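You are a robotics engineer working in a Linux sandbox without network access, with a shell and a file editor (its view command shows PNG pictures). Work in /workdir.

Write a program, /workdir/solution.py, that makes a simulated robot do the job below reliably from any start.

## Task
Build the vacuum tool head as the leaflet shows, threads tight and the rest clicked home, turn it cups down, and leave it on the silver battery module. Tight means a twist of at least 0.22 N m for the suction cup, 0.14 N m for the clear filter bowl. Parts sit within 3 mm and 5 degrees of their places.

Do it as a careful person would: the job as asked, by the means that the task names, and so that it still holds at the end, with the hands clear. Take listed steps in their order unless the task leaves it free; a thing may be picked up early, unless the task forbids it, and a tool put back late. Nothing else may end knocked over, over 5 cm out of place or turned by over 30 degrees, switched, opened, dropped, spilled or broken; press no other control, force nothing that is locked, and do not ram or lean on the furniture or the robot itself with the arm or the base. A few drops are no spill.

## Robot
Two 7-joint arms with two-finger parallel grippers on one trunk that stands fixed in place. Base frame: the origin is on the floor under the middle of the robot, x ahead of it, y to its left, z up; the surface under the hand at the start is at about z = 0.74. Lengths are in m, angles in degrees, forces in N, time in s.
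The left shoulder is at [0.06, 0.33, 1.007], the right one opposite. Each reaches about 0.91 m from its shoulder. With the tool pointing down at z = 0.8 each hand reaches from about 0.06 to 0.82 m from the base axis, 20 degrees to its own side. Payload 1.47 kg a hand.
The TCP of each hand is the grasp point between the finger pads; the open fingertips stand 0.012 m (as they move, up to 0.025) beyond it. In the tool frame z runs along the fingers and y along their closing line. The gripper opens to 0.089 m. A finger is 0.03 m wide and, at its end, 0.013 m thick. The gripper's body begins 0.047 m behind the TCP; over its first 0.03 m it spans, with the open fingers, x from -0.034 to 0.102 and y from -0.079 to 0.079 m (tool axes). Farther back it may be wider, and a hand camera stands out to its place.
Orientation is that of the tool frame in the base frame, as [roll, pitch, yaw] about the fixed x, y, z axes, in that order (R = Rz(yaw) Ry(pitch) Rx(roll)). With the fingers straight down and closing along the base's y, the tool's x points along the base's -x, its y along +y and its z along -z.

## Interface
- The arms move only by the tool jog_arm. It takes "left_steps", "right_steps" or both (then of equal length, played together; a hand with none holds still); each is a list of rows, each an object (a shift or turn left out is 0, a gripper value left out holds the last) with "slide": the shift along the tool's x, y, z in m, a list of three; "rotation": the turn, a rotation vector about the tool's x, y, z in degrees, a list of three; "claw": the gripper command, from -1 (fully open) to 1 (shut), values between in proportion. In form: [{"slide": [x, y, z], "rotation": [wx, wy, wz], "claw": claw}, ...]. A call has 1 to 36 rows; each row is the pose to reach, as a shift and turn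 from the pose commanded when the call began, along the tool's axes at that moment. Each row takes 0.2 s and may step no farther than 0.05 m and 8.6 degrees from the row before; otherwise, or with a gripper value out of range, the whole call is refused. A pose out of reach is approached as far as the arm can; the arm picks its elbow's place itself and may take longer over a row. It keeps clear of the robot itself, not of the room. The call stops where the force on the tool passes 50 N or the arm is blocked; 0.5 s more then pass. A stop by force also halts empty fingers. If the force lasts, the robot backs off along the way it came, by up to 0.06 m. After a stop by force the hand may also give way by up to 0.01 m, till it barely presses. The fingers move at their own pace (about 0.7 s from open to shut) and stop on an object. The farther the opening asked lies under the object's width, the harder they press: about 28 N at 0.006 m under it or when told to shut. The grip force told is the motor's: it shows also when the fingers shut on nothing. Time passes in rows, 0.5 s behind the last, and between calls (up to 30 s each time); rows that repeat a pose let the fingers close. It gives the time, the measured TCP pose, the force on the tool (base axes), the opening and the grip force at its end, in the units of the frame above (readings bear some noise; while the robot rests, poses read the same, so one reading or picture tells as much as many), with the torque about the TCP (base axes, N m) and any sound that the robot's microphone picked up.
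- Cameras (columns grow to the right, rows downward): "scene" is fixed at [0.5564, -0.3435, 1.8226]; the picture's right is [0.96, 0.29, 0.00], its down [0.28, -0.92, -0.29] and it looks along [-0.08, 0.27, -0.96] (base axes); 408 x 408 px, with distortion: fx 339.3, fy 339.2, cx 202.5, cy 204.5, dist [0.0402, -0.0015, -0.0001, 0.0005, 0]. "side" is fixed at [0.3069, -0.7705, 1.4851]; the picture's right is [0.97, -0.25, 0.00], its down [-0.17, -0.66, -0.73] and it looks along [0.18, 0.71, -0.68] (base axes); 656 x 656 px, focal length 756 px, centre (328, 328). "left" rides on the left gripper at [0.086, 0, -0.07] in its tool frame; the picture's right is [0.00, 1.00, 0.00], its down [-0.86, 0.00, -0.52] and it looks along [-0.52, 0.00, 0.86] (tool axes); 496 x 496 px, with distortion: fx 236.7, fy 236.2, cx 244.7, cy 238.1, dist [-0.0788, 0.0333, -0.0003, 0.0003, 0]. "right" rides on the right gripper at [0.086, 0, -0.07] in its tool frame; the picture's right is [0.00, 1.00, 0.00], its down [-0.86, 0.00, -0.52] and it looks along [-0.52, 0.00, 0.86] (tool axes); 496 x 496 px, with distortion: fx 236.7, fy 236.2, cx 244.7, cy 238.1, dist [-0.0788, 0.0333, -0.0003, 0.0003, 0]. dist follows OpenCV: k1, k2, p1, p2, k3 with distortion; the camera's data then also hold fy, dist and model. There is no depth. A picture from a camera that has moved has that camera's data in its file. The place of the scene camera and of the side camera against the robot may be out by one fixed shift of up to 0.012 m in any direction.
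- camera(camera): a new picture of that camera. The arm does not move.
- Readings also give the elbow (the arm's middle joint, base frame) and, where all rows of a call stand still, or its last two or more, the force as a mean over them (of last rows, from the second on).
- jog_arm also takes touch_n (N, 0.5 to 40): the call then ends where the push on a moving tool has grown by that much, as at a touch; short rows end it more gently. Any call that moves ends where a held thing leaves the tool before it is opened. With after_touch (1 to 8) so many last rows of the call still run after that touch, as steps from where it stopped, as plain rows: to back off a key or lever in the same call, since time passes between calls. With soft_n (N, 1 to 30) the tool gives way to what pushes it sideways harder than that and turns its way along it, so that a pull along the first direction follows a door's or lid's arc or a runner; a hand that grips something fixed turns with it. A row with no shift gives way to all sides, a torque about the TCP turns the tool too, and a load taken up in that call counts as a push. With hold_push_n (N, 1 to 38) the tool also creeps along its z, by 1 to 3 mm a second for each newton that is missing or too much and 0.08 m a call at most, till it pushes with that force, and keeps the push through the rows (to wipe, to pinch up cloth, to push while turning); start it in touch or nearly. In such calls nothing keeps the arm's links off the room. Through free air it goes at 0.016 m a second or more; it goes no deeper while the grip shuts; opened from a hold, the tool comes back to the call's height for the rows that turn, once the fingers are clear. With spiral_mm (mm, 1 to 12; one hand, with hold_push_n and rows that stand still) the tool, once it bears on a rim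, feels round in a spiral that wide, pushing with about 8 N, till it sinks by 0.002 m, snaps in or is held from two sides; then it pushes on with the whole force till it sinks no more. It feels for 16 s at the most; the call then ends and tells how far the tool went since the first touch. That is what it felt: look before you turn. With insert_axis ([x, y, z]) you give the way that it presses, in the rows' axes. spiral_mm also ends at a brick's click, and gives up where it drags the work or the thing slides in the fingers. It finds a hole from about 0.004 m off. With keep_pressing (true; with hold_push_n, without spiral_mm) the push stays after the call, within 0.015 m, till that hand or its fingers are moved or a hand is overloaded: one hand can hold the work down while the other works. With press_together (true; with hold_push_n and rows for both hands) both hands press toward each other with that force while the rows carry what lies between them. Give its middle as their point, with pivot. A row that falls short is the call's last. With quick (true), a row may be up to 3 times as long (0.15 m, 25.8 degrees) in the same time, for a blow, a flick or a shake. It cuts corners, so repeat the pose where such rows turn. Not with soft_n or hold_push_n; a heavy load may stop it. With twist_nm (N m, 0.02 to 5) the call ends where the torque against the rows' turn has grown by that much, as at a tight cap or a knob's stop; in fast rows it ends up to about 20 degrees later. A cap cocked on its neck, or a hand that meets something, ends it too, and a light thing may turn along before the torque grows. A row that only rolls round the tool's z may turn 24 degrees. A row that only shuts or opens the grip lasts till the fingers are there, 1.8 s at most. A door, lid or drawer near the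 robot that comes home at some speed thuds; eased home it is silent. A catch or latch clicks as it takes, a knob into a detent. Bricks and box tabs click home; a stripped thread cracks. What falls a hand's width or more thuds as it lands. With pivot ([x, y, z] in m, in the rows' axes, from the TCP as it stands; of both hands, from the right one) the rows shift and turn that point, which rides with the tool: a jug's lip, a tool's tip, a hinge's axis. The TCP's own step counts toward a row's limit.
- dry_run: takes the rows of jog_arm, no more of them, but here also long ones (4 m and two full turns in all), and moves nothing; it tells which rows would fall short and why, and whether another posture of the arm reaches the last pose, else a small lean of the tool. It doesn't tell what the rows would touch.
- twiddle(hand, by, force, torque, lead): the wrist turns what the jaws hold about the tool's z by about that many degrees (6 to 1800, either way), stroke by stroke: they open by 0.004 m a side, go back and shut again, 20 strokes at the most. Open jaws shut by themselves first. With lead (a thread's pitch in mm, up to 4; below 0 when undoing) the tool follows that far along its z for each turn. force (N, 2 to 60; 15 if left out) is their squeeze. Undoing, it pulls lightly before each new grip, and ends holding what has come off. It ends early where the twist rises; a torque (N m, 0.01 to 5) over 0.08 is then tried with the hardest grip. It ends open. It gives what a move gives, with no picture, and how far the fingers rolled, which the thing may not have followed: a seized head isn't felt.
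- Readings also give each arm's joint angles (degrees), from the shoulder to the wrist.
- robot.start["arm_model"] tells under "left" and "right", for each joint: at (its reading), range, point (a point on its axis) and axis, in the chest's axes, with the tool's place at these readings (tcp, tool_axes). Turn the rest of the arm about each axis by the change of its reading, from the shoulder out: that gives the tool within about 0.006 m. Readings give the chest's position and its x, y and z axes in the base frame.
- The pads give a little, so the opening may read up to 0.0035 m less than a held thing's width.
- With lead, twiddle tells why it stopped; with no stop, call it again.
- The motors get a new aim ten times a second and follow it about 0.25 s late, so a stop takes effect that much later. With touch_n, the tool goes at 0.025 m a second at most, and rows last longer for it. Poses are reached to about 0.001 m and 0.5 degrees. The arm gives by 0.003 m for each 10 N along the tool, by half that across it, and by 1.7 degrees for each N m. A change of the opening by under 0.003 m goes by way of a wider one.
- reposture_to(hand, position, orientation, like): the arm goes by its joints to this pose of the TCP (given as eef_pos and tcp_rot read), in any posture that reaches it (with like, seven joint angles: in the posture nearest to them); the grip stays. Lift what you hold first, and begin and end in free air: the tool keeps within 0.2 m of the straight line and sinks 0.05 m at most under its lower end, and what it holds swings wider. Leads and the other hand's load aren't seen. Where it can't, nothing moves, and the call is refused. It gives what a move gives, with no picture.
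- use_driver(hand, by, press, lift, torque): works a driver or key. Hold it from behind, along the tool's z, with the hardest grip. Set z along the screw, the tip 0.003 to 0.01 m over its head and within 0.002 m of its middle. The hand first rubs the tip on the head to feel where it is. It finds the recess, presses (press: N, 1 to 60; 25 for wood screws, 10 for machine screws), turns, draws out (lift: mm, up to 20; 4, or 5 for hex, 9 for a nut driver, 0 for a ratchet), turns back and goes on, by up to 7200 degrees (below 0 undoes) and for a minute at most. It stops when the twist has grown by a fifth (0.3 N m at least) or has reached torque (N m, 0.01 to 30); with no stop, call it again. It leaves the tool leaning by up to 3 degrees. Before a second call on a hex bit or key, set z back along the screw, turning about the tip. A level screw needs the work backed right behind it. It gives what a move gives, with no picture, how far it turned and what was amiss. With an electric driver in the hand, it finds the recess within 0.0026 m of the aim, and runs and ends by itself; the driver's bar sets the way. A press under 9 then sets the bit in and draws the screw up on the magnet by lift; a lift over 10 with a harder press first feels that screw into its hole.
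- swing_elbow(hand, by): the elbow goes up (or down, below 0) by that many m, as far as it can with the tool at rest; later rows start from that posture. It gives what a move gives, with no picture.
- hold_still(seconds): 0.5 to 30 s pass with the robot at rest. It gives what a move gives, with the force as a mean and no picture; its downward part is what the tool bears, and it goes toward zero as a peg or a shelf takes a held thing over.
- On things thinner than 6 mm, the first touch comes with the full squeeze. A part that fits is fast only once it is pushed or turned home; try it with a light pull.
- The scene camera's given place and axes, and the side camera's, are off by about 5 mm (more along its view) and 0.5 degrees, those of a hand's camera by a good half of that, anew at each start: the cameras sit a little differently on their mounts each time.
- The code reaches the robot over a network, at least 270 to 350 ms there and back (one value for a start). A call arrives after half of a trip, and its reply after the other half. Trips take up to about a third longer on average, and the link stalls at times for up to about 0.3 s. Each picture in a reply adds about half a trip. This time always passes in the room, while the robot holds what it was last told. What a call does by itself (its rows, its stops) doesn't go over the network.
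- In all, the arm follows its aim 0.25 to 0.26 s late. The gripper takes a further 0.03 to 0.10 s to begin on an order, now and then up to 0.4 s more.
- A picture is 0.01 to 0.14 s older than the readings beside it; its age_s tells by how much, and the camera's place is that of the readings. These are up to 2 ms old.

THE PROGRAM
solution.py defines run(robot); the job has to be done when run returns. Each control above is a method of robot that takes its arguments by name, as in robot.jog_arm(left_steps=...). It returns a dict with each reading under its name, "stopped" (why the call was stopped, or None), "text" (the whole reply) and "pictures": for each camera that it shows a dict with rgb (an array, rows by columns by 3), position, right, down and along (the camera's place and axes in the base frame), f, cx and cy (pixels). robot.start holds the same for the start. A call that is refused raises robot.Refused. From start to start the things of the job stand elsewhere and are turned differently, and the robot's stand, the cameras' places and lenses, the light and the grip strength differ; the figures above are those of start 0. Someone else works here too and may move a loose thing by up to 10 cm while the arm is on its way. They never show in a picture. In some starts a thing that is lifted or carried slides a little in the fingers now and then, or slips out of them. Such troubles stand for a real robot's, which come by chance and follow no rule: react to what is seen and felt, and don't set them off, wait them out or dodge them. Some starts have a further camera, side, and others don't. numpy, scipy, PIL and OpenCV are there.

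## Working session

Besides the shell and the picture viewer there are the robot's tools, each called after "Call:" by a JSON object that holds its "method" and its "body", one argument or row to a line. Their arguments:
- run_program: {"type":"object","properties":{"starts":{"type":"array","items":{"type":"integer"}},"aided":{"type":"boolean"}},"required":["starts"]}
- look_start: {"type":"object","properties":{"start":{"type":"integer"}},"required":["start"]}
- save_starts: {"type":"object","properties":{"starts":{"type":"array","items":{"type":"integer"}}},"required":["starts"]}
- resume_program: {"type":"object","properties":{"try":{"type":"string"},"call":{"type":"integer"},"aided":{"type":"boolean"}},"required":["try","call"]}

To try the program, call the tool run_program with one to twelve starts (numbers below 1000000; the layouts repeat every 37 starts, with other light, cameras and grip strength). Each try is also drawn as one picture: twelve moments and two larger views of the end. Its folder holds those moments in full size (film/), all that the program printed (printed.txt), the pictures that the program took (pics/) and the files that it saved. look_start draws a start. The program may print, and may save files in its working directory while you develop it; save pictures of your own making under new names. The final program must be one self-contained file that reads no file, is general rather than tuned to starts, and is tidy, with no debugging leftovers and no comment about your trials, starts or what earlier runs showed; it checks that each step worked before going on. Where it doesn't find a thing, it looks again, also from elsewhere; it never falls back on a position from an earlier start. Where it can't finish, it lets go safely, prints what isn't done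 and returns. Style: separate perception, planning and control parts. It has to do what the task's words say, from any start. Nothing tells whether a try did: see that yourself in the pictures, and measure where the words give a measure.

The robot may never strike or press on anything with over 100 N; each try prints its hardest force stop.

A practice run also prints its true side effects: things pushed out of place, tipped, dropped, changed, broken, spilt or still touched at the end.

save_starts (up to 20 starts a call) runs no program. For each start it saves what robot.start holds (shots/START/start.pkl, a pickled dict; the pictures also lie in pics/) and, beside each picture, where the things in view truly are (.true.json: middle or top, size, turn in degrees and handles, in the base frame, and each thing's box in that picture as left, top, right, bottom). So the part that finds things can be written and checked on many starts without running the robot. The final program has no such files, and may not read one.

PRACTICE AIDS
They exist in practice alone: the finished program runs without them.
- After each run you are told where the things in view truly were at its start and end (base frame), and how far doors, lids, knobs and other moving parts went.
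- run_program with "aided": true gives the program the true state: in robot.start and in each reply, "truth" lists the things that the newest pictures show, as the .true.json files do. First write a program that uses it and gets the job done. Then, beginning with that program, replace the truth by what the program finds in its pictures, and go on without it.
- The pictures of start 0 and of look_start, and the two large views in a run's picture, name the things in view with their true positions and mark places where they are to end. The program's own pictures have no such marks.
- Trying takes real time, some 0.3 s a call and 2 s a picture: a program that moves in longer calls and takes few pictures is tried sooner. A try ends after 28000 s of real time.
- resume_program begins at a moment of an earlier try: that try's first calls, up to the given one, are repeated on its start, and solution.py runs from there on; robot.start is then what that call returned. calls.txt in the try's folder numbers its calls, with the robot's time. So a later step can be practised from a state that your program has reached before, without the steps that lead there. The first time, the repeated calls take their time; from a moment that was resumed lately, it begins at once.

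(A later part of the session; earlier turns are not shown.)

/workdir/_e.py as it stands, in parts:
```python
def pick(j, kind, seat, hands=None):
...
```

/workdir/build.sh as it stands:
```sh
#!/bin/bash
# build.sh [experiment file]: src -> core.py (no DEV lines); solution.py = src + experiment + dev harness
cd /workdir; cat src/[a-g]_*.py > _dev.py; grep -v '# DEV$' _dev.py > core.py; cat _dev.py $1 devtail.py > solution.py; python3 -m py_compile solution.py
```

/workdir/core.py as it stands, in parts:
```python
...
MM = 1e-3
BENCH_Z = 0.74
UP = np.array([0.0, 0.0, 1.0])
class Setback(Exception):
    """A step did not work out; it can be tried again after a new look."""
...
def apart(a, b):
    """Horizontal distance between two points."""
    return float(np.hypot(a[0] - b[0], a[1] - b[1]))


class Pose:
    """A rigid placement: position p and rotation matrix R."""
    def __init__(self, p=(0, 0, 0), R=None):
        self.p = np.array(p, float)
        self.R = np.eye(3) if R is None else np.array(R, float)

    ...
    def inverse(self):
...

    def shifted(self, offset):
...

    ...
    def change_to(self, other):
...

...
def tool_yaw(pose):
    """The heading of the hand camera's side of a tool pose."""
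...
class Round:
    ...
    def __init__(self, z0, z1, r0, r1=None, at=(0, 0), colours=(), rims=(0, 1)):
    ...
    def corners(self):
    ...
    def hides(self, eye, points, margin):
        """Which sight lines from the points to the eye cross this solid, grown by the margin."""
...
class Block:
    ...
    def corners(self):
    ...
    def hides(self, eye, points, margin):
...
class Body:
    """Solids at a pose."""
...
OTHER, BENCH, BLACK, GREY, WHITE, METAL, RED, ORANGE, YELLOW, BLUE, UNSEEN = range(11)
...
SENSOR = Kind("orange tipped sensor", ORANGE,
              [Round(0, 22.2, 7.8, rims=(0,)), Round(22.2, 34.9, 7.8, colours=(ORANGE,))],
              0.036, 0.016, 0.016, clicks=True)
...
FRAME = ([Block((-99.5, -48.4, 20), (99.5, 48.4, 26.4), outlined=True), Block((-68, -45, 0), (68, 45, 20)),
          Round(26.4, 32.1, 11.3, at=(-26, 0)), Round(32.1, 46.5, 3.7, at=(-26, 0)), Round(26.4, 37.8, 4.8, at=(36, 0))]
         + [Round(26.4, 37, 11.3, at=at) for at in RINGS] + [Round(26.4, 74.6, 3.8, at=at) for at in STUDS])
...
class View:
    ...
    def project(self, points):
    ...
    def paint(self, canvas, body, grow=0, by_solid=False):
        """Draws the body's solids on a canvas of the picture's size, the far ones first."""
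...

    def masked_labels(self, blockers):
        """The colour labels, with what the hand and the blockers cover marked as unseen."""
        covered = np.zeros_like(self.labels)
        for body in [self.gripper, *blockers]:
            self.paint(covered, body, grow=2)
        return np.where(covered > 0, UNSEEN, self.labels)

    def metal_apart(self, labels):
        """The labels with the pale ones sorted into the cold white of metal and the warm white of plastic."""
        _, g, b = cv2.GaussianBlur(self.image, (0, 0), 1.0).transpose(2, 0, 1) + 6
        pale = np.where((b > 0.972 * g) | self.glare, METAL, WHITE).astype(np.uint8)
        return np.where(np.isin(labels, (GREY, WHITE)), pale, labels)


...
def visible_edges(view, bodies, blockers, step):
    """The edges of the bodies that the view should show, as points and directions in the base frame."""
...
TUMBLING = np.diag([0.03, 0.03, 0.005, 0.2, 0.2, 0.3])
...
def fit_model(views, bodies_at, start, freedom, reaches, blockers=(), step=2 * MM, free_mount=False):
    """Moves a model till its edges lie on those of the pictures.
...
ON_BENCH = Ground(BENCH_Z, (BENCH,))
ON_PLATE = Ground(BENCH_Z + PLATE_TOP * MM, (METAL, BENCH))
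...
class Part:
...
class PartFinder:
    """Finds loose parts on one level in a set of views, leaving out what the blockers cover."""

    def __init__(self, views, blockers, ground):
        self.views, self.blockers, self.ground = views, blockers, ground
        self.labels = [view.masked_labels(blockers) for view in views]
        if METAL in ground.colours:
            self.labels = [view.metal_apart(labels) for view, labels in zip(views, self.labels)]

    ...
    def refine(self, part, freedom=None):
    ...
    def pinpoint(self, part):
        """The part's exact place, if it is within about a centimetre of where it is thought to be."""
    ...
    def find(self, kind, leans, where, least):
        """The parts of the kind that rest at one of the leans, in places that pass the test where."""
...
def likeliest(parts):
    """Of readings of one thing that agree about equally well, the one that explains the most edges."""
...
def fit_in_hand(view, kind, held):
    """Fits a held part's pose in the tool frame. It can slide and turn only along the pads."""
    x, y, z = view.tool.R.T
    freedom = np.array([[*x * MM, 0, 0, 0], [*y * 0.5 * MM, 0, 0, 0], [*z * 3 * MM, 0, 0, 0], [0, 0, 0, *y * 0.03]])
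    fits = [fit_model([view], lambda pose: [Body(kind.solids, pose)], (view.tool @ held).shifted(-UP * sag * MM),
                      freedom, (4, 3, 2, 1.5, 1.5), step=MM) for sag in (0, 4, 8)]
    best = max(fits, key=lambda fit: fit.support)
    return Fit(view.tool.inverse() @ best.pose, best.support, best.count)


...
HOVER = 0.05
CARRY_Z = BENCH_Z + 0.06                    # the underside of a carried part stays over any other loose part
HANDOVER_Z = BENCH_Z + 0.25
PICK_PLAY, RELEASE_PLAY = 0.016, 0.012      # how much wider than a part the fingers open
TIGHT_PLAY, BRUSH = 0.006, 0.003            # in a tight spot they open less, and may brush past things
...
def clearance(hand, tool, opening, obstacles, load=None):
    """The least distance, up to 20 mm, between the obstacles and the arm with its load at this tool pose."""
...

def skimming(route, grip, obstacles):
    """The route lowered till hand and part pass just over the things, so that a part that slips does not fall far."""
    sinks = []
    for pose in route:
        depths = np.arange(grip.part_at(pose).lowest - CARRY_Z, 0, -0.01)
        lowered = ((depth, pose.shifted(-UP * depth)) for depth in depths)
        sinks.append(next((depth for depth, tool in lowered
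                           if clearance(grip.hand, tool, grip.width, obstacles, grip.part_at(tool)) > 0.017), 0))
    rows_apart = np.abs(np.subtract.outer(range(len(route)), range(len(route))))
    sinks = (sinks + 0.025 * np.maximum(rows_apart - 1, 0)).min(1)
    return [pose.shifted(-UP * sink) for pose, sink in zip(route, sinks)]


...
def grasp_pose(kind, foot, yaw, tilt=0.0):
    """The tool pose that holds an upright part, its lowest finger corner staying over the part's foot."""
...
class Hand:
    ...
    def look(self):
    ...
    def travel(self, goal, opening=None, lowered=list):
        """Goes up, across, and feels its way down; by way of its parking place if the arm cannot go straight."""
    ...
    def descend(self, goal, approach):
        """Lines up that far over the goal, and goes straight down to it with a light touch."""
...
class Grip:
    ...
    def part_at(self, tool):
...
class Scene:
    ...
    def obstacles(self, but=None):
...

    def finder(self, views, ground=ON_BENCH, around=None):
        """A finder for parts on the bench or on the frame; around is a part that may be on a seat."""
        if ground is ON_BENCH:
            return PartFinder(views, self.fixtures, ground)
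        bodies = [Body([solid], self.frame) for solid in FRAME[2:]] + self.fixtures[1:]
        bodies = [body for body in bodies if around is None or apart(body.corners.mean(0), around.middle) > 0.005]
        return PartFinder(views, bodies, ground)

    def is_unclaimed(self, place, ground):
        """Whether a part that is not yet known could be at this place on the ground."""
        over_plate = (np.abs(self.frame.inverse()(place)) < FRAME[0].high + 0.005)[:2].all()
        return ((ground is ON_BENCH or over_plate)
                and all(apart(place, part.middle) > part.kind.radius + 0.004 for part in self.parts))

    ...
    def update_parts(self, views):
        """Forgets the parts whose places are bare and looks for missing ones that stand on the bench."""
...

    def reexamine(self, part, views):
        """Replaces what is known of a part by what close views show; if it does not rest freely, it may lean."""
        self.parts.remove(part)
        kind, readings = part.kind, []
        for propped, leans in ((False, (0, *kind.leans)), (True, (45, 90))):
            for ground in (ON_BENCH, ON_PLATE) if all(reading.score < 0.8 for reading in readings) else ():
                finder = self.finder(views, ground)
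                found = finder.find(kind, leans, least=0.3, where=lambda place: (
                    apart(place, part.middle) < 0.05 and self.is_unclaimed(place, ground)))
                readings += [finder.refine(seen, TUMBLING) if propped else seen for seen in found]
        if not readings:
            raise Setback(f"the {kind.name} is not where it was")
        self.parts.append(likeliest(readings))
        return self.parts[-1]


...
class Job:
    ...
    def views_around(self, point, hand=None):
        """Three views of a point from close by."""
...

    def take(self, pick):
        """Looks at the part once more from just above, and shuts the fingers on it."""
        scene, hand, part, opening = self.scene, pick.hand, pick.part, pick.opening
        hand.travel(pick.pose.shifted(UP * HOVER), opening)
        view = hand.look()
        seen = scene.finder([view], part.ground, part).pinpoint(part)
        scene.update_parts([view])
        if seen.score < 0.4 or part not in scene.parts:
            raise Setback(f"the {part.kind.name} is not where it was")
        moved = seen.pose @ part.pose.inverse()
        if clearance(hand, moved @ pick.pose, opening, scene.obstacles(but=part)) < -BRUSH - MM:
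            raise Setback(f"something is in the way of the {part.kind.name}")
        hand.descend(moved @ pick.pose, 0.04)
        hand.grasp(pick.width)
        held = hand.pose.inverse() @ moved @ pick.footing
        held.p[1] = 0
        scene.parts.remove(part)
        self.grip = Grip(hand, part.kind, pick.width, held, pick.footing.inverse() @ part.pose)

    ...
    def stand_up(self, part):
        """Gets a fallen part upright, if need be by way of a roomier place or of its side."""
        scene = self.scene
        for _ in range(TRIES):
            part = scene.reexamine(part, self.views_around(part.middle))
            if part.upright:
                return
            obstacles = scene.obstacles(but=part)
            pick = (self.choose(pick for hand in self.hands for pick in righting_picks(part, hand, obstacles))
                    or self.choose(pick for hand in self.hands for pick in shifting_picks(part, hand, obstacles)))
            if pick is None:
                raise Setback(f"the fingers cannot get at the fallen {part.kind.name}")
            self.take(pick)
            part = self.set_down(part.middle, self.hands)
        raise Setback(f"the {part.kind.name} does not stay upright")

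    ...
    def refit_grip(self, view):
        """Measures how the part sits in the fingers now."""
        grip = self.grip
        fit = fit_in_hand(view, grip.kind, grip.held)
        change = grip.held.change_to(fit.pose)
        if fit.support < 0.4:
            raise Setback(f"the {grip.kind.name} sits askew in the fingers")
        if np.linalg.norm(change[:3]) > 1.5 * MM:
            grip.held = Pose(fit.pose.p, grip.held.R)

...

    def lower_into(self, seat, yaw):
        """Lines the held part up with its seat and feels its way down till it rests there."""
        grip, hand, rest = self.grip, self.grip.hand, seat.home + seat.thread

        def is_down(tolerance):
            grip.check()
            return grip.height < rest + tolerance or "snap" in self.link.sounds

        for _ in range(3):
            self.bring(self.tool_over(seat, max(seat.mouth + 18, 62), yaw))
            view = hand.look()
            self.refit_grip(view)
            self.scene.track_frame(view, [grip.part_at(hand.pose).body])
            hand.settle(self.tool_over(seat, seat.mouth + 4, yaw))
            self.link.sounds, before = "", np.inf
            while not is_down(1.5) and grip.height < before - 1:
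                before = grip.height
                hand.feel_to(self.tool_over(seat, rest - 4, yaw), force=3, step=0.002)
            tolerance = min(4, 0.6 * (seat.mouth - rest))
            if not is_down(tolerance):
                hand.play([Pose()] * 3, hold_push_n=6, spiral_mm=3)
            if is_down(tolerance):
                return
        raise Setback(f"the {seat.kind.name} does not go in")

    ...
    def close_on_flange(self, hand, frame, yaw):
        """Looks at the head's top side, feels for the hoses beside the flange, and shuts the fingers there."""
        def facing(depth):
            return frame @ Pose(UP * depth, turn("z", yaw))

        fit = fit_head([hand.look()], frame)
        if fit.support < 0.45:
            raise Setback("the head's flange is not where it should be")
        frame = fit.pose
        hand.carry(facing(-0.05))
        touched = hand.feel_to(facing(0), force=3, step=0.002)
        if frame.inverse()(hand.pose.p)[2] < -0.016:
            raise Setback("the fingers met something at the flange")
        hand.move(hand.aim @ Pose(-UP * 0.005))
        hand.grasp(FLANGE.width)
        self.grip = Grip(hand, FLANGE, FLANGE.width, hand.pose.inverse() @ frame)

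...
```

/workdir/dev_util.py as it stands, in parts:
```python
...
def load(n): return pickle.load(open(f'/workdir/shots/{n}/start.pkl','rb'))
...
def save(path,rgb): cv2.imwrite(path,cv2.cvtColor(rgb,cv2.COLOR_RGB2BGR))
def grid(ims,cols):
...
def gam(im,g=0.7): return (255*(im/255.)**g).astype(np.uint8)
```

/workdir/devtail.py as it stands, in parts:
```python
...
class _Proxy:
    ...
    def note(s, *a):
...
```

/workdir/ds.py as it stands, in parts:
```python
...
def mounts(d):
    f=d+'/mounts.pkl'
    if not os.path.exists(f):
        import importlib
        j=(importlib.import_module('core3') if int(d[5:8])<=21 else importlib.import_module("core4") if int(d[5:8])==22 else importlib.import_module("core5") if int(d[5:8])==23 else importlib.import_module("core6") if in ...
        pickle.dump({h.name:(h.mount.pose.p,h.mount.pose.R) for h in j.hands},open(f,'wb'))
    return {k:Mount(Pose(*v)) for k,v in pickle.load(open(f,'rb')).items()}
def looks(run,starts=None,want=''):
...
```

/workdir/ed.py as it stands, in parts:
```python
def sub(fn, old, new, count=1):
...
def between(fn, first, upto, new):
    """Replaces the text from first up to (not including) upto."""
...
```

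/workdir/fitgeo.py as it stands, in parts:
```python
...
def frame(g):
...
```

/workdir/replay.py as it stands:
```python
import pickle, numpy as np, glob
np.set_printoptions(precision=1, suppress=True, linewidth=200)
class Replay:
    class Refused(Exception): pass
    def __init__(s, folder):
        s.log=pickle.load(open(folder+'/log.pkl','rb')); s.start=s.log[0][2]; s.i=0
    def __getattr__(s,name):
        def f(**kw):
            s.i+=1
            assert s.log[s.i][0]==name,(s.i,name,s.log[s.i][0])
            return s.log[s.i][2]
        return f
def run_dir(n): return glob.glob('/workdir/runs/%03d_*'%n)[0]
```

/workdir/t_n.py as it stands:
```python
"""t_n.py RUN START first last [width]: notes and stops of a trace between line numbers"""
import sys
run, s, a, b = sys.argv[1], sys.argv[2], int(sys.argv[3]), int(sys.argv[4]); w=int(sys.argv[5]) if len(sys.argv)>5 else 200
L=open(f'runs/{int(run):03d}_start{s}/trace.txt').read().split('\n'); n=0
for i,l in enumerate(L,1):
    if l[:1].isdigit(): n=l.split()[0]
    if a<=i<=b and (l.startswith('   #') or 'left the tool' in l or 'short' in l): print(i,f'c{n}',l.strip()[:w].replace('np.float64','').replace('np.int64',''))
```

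```bash
cd /workdir && export OMP_NUM_THREADS=1 OPENBLAS_NUM_THREADS=1; cat > t_hand.py <<'EOF'
from ds import *
from dev_util import *
ims=[]
for run,st,n in [(25,55,75),(25,55,257),(25,58,330),(25,59,180),(23,2,384),(25,58,273)]:
  for L in looks(run,[st],'lower_into'):
    if L['n']!=n: continue
    v,kind=L['view'],L['kind']
    held=grasp_pose(kind,np.zeros(3),0).inverse()
    x,y,z=v.tool.R.T
    freedom = np.array([[*x * MM, 0, 0, 0], [*y * 0.5 * MM, 0, 0, 0], [*z * 3 * MM, 0, 0, 0], [0, 0, 0, *y * 0.03]])
    fits=[fit_model([v], lambda pose: [Body(kind.solids, pose)], (v.tool @ held).shifted(-UP * sag * MM), freedom, (4, 3, 2, 1.5, 1.5), step=MM) for sag in (-4,0,4,8,12,16,20)]
    print(run,st,n,kind.name,L['notes'][:1])
    for f in fits: print('   ',held.change_to(v.tool.inverse()@f.pose)*[1e3,1e3,1e3,57,57,57],'%.2f'%f.support,f.count)
    b=max(fits,key=lambda f:f.support)
    im=cv2.resize(gam(L['pic']['rgb'],0.8)[150:350,145:345],None,fx=3,fy=3,interpolation=cv2.INTER_CUBIC)
    pts,_=visible_edges(v,[Body(kind.solids,b.pose)],(),MM)
    for p in v.project(pts): cv2.circle(im,(int((p[0]-145+.5)*3),int((p[1]-150+.5)*3)),1,(0,255,0),-1)
    ims.append(im)
save('v/a.png',grid(ims,3))
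EOF
python t_hand.py
```

```text
25 55 75 white filter ['# in hand [-0.01 -0.02 -0.33] tilt 0.2 0.27 84']
    [-0.33 -0.05 -3.47 -0.    0.52  0.  ] 0.74 82
    [ 0.03  0.06 -0.6  -0.    0.13 -0.  ] 0.27 84
    [ 0.04 -0.04  4.85  0.    0.   -0.  ] 0.26 86
    [-0.11 -0.09  7.26  0.    0.27  0.  ] 0.21 90
    [-0.09  0.06 11.5  -0.    0.13 -0.  ] 0.21 94
    [ 0.41 -0.03 18.58  0.   -0.21 -0.  ] 0.39 106
    [-0.12  0.07 19.68 -0.    0.28 -0.  ] 0.42 107
25 55 257 red spacer ['# in hand [-0.02 -0.04  8.43] tilt 1.0 0.34 118']
    [-0.   -0.05 -3.75 -0.    0.21 -0.  ] 0.14 99
    [-0.02 -0.01 -0.66 -0.    0.14 -0.  ] 0.23 102
    [ 0.08 -0.06  4.05  0.   -0.02 -0.  ] 0.22 111
    [ 0.04 -0.02  8.48  0.    0.78 -0.  ] 0.34 118
    [-0.04  0.03 13.24 -0.    0.27  0.  ] 0.99 130
    [-0.16  0.03 13.44 -0.    0.36 -0.  ] 0.99 130
    [-0.37  0.08 18.94 -0.   -0.   -0.  ] 0.39 140
25 58 330 red spacer ['# in hand [ 0.03 -0.39  9.01] tilt -0.1 0.35 125']
    [ 0.09  0.17 -2.42 -0.    0.02  0.  ] 0.16 96
    [ 0.   -0.04  0.34 -0.    0.27  0.  ] 0.23 102
    [-0.06 -0.29  4.23 -0.   -0.06  0.  ] 0.31 113
    [-0.16 -0.4   7.78 -0.    0.39  0.  ] 0.30 121
    [-0.01 -0.43 13.22  0.    0.13  0.  ] 0.42 136
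    [ 0.01 -0.54 17.29  0.    0.24  0.  ] 0.63 144
    [-0.49 -0.54 18.18 -0.    0.07  0.  ] 0.62 146
25 59 180 red spacer ['# in hand [0.26 0.05 8.74] tilt 0.4 0.27 115']
    [ 0.   -0.03 -4.69  0.    0.41 -0.  ] 0.14 91
    [ 0.03  0.05 -0.93  0.    0.21 -0.  ] 0.23 97
    [ 0.18  0.09  5.19  0.    0.13 -0.  ] 0.24 107
    [ 0.21  0.05  7.56  0.    0.51 -0.  ] 0.38 114
    [ 0.52 -0.02 10.67 -0.   -1.01 -0.  ] 0.93 124
    [-0.1   0.08 15.64 -0.   -0.14 -0.  ] 0.45 133
    [-0.13  0.1  18.37  0.    0.52 -0.  ] 0.36 138
23 2 384 suction cup ['# in hand [0.45 0.23 7.77] tilt -0.2 0.28 212']
    [-0.07 -0.01 -3.42  0.    0.04 -0.  ] 0.18 223
    [ 0.2  -0.12 -0.58  0.   -0.81 -0.  ] 0.20 219
    [ 0.24 -0.28  3.9  -0.   -0.65 -0.  ] 0.21 212
    [ 0.38  0.15  7.74 -0.   -0.19 -0.  ] 0.25 212
    [ 0.12  0.15 12.32  0.   -0.34 -0.  ] 0.23 210
    [ 0.08  0.22 13.94  0.   -1.   -0.  ] 0.20 209
    [ 0.27 -0.24 19.25  0.   -1.11 -0.  ] 0.21 207
25 58 273 red spacer ['# in hand [ 0.32  0.36 -0.28] tilt 0.0 0.73 116']
    [ 0.    0.33 -3.29  0.   -0.04  0.  ] 0.23 108
    [-0.28  0.37  0.86 -0.   -0.27 -0.  ] 0.73 115
    [-0.38  0.36  0.98 -0.   -0.18  0.  ] 0.73 115
    [-0.11  0.51  9.33  0.    0.01  0.  ] 0.11 135
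    [-0.36  0.44 11.98  0.    0.15 -0.  ] 0.15 141
    [-0.45  0.45 14.53 -0.    0.43 -0.  ] 0.12 147
    [-0.41  0.46 19.77 -0.    0.29 -0.  ] 0.14 159
```

View /workdir/v/a.png

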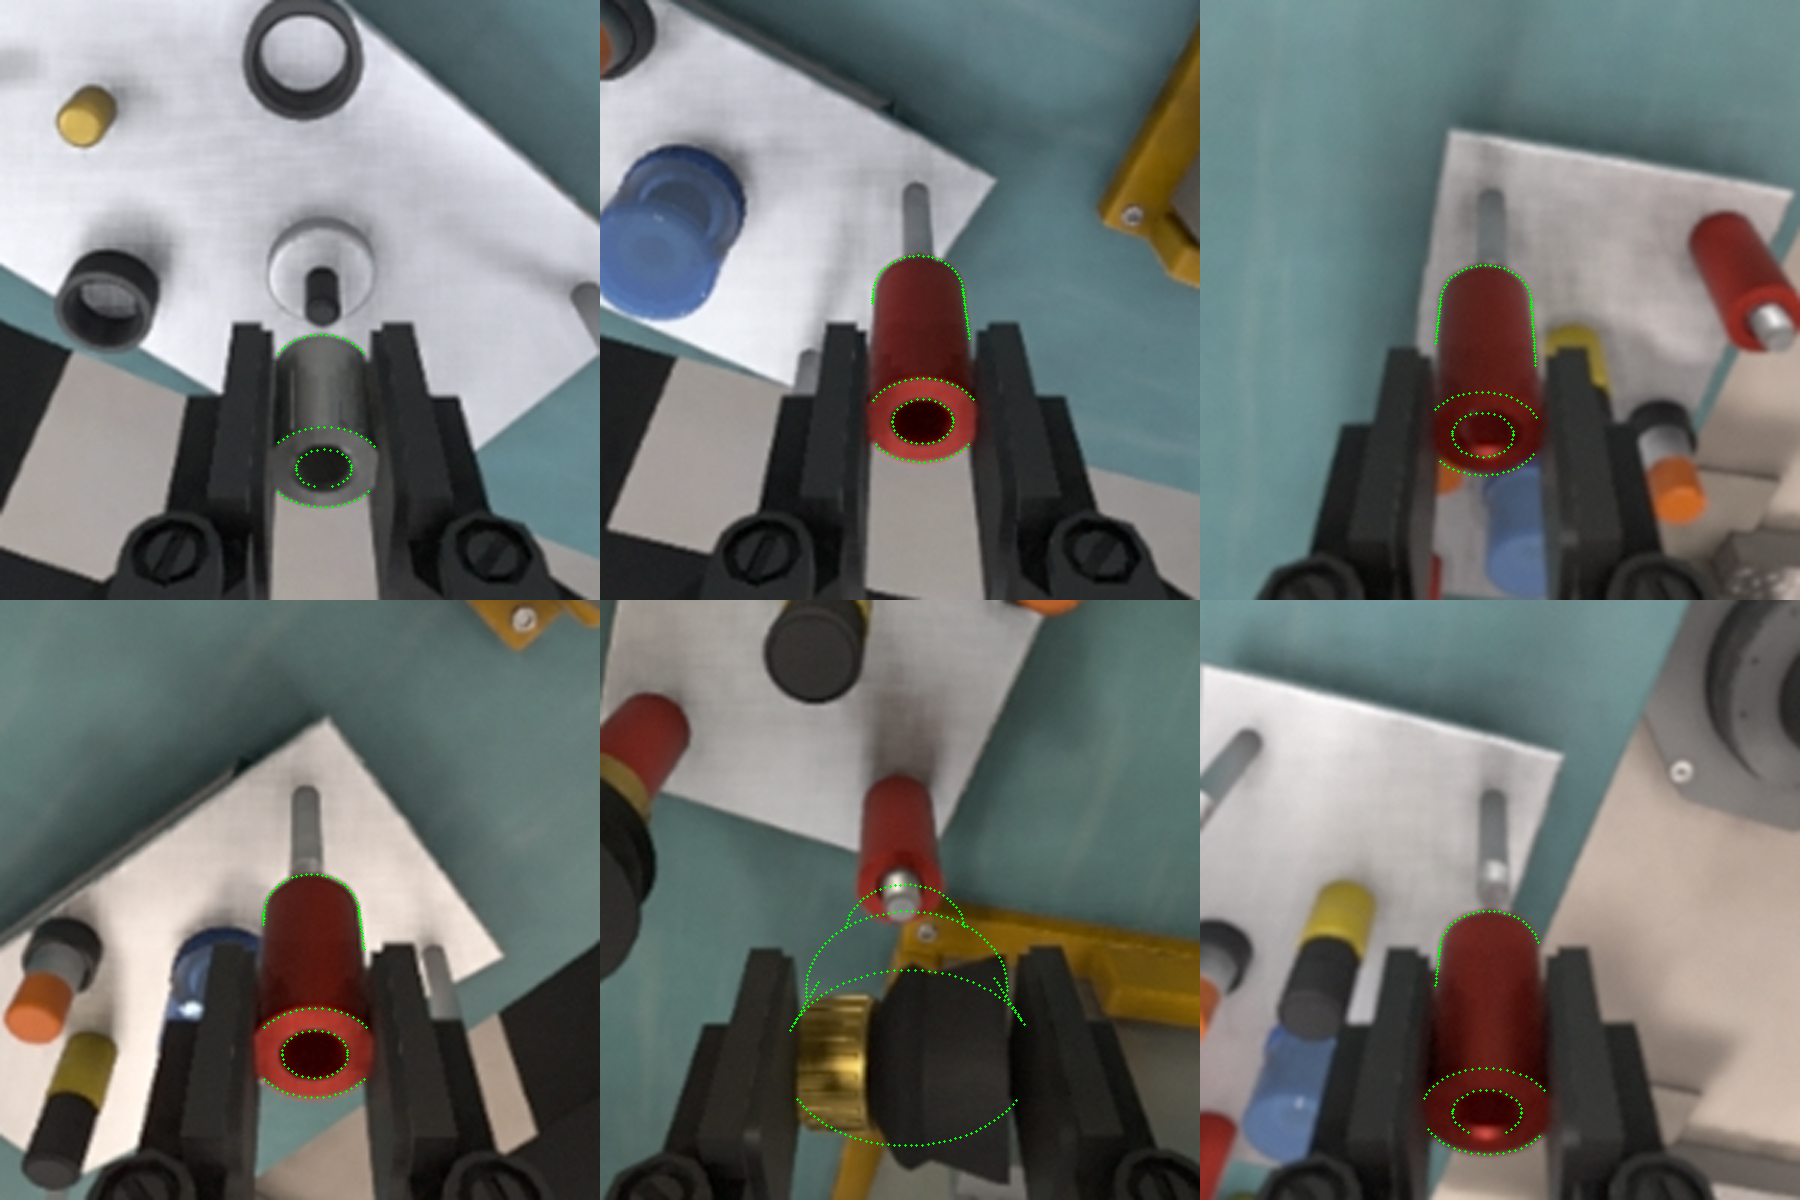

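```bash
cd /workdir && python t_n.py 25 55 48 135 210 | cut -c1-210
```

```text
48 c32 # found red spacer [582.44 223.89 760.01] 0.78 [0. 0. 1.]
51 c34 # TAKE white filter left [515.36 226.67 740.01] yaw -13 z [ 0.  0. -1.] cost 0.31
55 c37 # seen [-0.39 -0.05] 0.64
59 c41 41 l jog_arm lower_into>bring>travel  t=121 p[447.2 -69.6 855.1] r[179.6, 0.5, -44.4] F[-2.2 -1.  -3. ] T[0.14, -0.19, 0.0] o0.0 g22  stopped in row 12 (left hand): the held thing left the tool; the comm
60 c41 # SETBACK the left hand did not get there: stopped in row 12 (left hand): the held thing left the tool; the commanded pose is now the measured one
61 c41 # frame [0.444, -0.097, 0.778] y80.0 t0 [0.74, 0.816]
79 c58 # find frame 0.91 (array([444.35, -96.56, 740.  ]), 80.21446677061759, (1.0))
88 c66 # find frame 0.91 (array([443.73, -96.85, 740.  ]), 80.1626119047359, (0.9999999999999999))
89 c66 # found yellow ejector [626.88 132.61 757.5 ] 1.00 [0. 0. 1.]
90 c66 # found suction cup [727.68 214.42 758.  ] 1.00 [0. 0. 1.]
91 c66 # found suction cup [667.4   38.68 758.  ] 1.00 [0. 0. 1.]
92 c66 # found suction cup [769.27  46.07 758.  ] 0.99 [0. 0. 1.]
93 c66 # found suction cup [761.99 -71.91 758.  ] 0.99 [0. 0. 1.]
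94 c66 # found clear filter bowl [ 658.65 -104.82  759.01] 0.96 [0. 0. 1.]
95 c66 # found red spacer [404.65 146.64 760.01] 0.90 [0. 0. 1.]
96 c66 # found orange tipped sensor [539.16 -56.15 758.  ] 0.88 [0. 0. 1.]
97 c66 # found black silencer [547.15   9.13 752.01] 0.88 [0. 0. 1.]
98 c66 # found red spacer [582.14 224.32 760.01] 0.87 [0. 0. 1.]
99 c66 # found red spacer [589.23  54.74 760.01] 0.87 [0. 0. 1.]
100 c66 # found orange tipped sensor [ 635.1  -179.64  758.  ] 0.86 [0. 0. 1.]
101 c66 # found red spacer [ 541.03 -165.07  760.01] 0.85 [0. 0. 1.]
102 c66 # found white filter [477.26  60.2  752.01] 0.83 [0. 0. 1.]
103 c66 # TAKE white filter right [477.26  60.2  740.01] yaw 43 z [ 0.  0. -1.] cost 0.18
107 c69 # seen [-0.86  0.11] 0.79
114 c75 # in hand [-0.01 -0.02 -0.33] tilt 0.2 0.27 84
115 c75 # SETBACK the white filter sits askew in the fingers
116 c75 # frame [0.444, -0.097, 0.778] y80.0 t0 [0.74, 0.816]
117 c75 # SET DOWN [450.  75. 740.] yaw 46 z [-0.    0.01 -1.  ] cost 0.01
122 c79 # down at -2.1
```

```bash
cd /workdir && export OMP_NUM_THREADS=1 OPENBLAS_NUM_THREADS=1; cat > p.py <<'EOF'
from ed import *
between(C,'    def masked_labels(self, blockers):','    def metal_apart','''    def masked_labels(self, blockers, subject=None):
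        """The colour labels, unseen where the hand or a blocker is, except where the subject stands in front."""
        covered, behind = np.zeros_like(self.labels), np.zeros_like(self.labels)
        for body in [self.gripper, *blockers]:
            is_behind = subject and not body.hides(self.pose.p, subject.corners, 0).any()
            self.paint(behind if is_behind else covered, body, grow=2)
        if subject:
            covered |= behind & ~self.paint(np.zeros_like(behind), subject, grow=3)
        return np.where(covered > 0, UNSEEN, self.labels)

''')
sub(C,'''    def __init__(self, views, blockers, ground):
        self.views, self.blockers, self.ground = views, blockers, ground
        self.labels = [view.masked_labels(blockers) for view in views]''','''    def __init__(self, views, blockers, ground, subject=None):
        self.views, self.blockers, self.ground = views, blockers, ground
        self.labels = [view.masked_labels(blockers, subject) for view in views]''')
sub(C,'for sag in (0, 4, 8)]','for sag in range(-4, 21, 4)]')
between(F,'    def finder(self, views','    def is_unclaimed','''    def finder(self, views, ground=ON_BENCH, subject=None):
        """A finder for parts on the bench or on the frame; the subject is a known part, which may be on a seat."""
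        bodies = self.fixtures
        if ground is ON_PLATE:
            bodies = [body for body in [Body([solid], self.frame) for solid in FRAME[2:]] + bodies[1:]
                      if not subject or apart(body.corners.mean(0), subject.middle) > 0.005]
        return PartFinder(views, bodies, ground, subject and subject.body)

''')
between(G,'    def take(self, pick):','        hand.descend(moved @ pick.pose','''    def sight(self, pick):
        """Goes to just above the part and finds its exact pose, from other sides if it does not show well there."""
        scene, hand, part = self.scene, pick.hand, pick.part
        hand.travel(pick.pose.shifted(UP * HOVER), pick.opening)
        view = hand.look()
        seen = scene.finder([view], part.ground, part).pinpoint(part)
        note('seen', (seen.pose.p - part.pose.p)[:2] * 1000, '%.2f' % seen.score)  # DEV
        scene.update_parts([view])
        if part not in scene.parts:
            raise Setback(f"the {part.kind.name} is not where it was")
        if seen.score > 0.4:
            return seen.pose
        seen = scene.examine(part, self.views_around(part.middle, hand))
        if apart(seen.middle, part.middle) > 0.01 or seen.pose.R[:, 2] @ part.pose.R[:, 2] < 0.97:
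            raise Setback(f"the {part.kind.name} has moved")
        hand.travel(pick.pose.shifted(UP * HOVER), pick.opening)
        return part.pose.shifted((seen.middle - part.middle) * [1, 1, 0])

    def take(self, pick):
        """Shuts the fingers on a part."""
        scene, hand, part = self.scene, pick.hand, pick.part
        note('TAKE', part.kind.name, hand.name, part.pose.p * 1000, 'yaw %.0f z %s cost %.2f' % (tool_yaw(pick.pose), pick.pose.R[:, 2], pick.cost))  # DEV
        moved = self.sight(pick) @ part.pose.inverse()
        if clearance(hand, moved @ pick.pose, pick.opening, scene.obstacles(but=part)) < -BRUSH - MM:
            raise Setback(f"something is in the way of the {part.kind.name}")
''')
sub(G,'''            part = scene.reexamine(part, self.views_around(part.middle))
            if part.upright:''','''            part = scene.replace(part, scene.examine(part, self.views_around(part.middle)))
            if part.upright:''')
sub(F,'''    def is_unclaimed(self, place, ground):
        """Whether a part that is not yet known could be at this place on the ground."""
        over_plate = (np.abs(self.frame.inverse()(place)) < FRAME[0].high + 0.005)[:2].all()
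        return ((ground is ON_BENCH or over_plate)
                and all(apart(place, part.middle) > part.kind.radius + 0.004 for part in self.parts))''','''    def is_unclaimed(self, place, ground, but=None):
        """Whether the ground reaches to this place, and no known part is there."""
        over_plate = (np.abs(self.frame.inverse()(place)) < FRAME[0].high + 0.005)[:2].all()
        return ((ground is ON_BENCH or over_plate)
                and all(part is but or apart(place, part.middle) > part.kind.radius + 0.004 for part in self.parts))''')
between(F,'    def reexamine(self, part, views):',None,'''    def examine(self, part, views):
        """What close views show of a part near where it is thought to be; if it does not rest freely, it may lean."""
        kind, readings = part.kind, []
        for propped, leans in ((False, (0, *kind.leans)), (True, (45, 90))):
            for ground in (ON_BENCH, ON_PLATE) if all(reading.score < 0.8 for reading in readings) else ():
                finder = self.finder(views, ground)
                found = finder.find(kind, leans, least=0.3, where=lambda place: (
                    apart(place, part.middle) < 0.05 and self.is_unclaimed(place, ground, but=part)))
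                readings += [finder.refine(seen, TUMBLING) if propped else seen for seen in found]
        if not readings:
            raise Setback(f"the {kind.name} is not where it was")
        note('examined', kind.name, likeliest(readings).middle * 1000, likeliest(readings).pose.R[:, 2], [(round(p.score, 2), round(p.evidence)) for p in readings])  # DEV
        return likeliest(readings)

    def replace(self, part, reading):
        self.parts[self.parts.index(part)] = reading
        return reading


''')
sub(G,'if fit.support < 0.4:\n            raise Setback(f"the {grip.kind.name} sits askew','if fit.support < 0.45:\n            raise Setback(f"the {grip.kind.name} sits askew')
sub(G,'max(seat.mouth + 18, 62)','max(seat.mouth + SLIDE / MM + 4, 62)')
sub(D,'''CARRY_Z = BENCH_Z + 0.06                    # the underside of a carried part stays over any other loose part
''','''SLIDE = 0.02                                # how far a part may slide down in the fingers
CARRY_Z = BENCH_Z + 0.045 + SLIDE           # the underside of a carried part stays over any other loose part
''')
between(D,'def skimming(route, grip, obstacles):','    rows_apart =','''def skimming(route, grip, obstacles):
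    """The route lowered till hand and part pass just over the things, so that a part that slips does not fall far."""
    def is_free(tool):
        return clearance(grip.hand, tool, grip.width, obstacles, grip.part_at(tool.shifted(-UP * SLIDE / 2))) > 0.015

    sinks = []
    for pose in route:
        depths = np.arange(grip.part_at(pose).lowest - CARRY_Z, 0, -0.01)
        sinks.append(next((depth for depth in depths if is_free(pose.shifted(-UP * depth))), 0))
''')
EOF
python p.py && ./build.sh && python lint.py core.py | grep -v 'unused local'; cat > t_56.py <<'EOF'
from ds import *
mp,mR,fp,fR=pickle.load(open('v/56.pkl','rb'))
sc=Scene(); sc.module=Pose(mp,mR); sc.frame=Pose(fp,fR)
for L in looks(25,[56],'take'):
    if L['n']<155: continue
    part=Part(SENSOR,Pose((0.4634,-0.1266,0.74)))
    s=sc.finder([L['view']],ON_BENCH,part).pinpoint(part); print(L['n'],s.pose.p*1000,s.score)
EOF
python t_56.py; grep -n "reexamine" *.py src/*.py | grep -v "^core[0-9]\|^e[0-9]*.py"
```

```text
unused globals ['run']
long lines [527, 729, 1334, 1644, 1695, 1921, 2167, 2176]
160 [ 463.73 -126.44  740.  ] 0.9610056278382971
185 [ 463.42 -125.92  740.  ] 0.9616152740054322
211 [ 463.71 -126.61  740.  ] 0.9579773847810137
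236 [ 463.3  -126.15  740.  ] 0.9629657456830937
264 [ 463.5  -126.62  740.  ] 0.9577951188751933
289 [ 463.6  -125.94  740.  ] 0.9742978363219978
p.py:54:sub(G,'''            part = scene.reexamine(part, self.views_around(part.middle))
p.py:66:between(F,'    def reexamine(self, part, views):',None,'''    def examine(self, part, views):
t_plate.py:13:        p=sc.reexamine(sc.parts[0],V); print('   ',p.middle*1000,p.pose.R[:,2],p.score)
```

```bash
cd /workdir && cp core.py core7.py && sed -i 's/importlib.import_module("core6") if int(d\[5:8\])==25 else core/importlib.import_module("core6") if int(d[5:8])==25 else importlib.import_module("core7") if int(d[5:8])==26 else core/' ds.py
```

```text
(no output)
```

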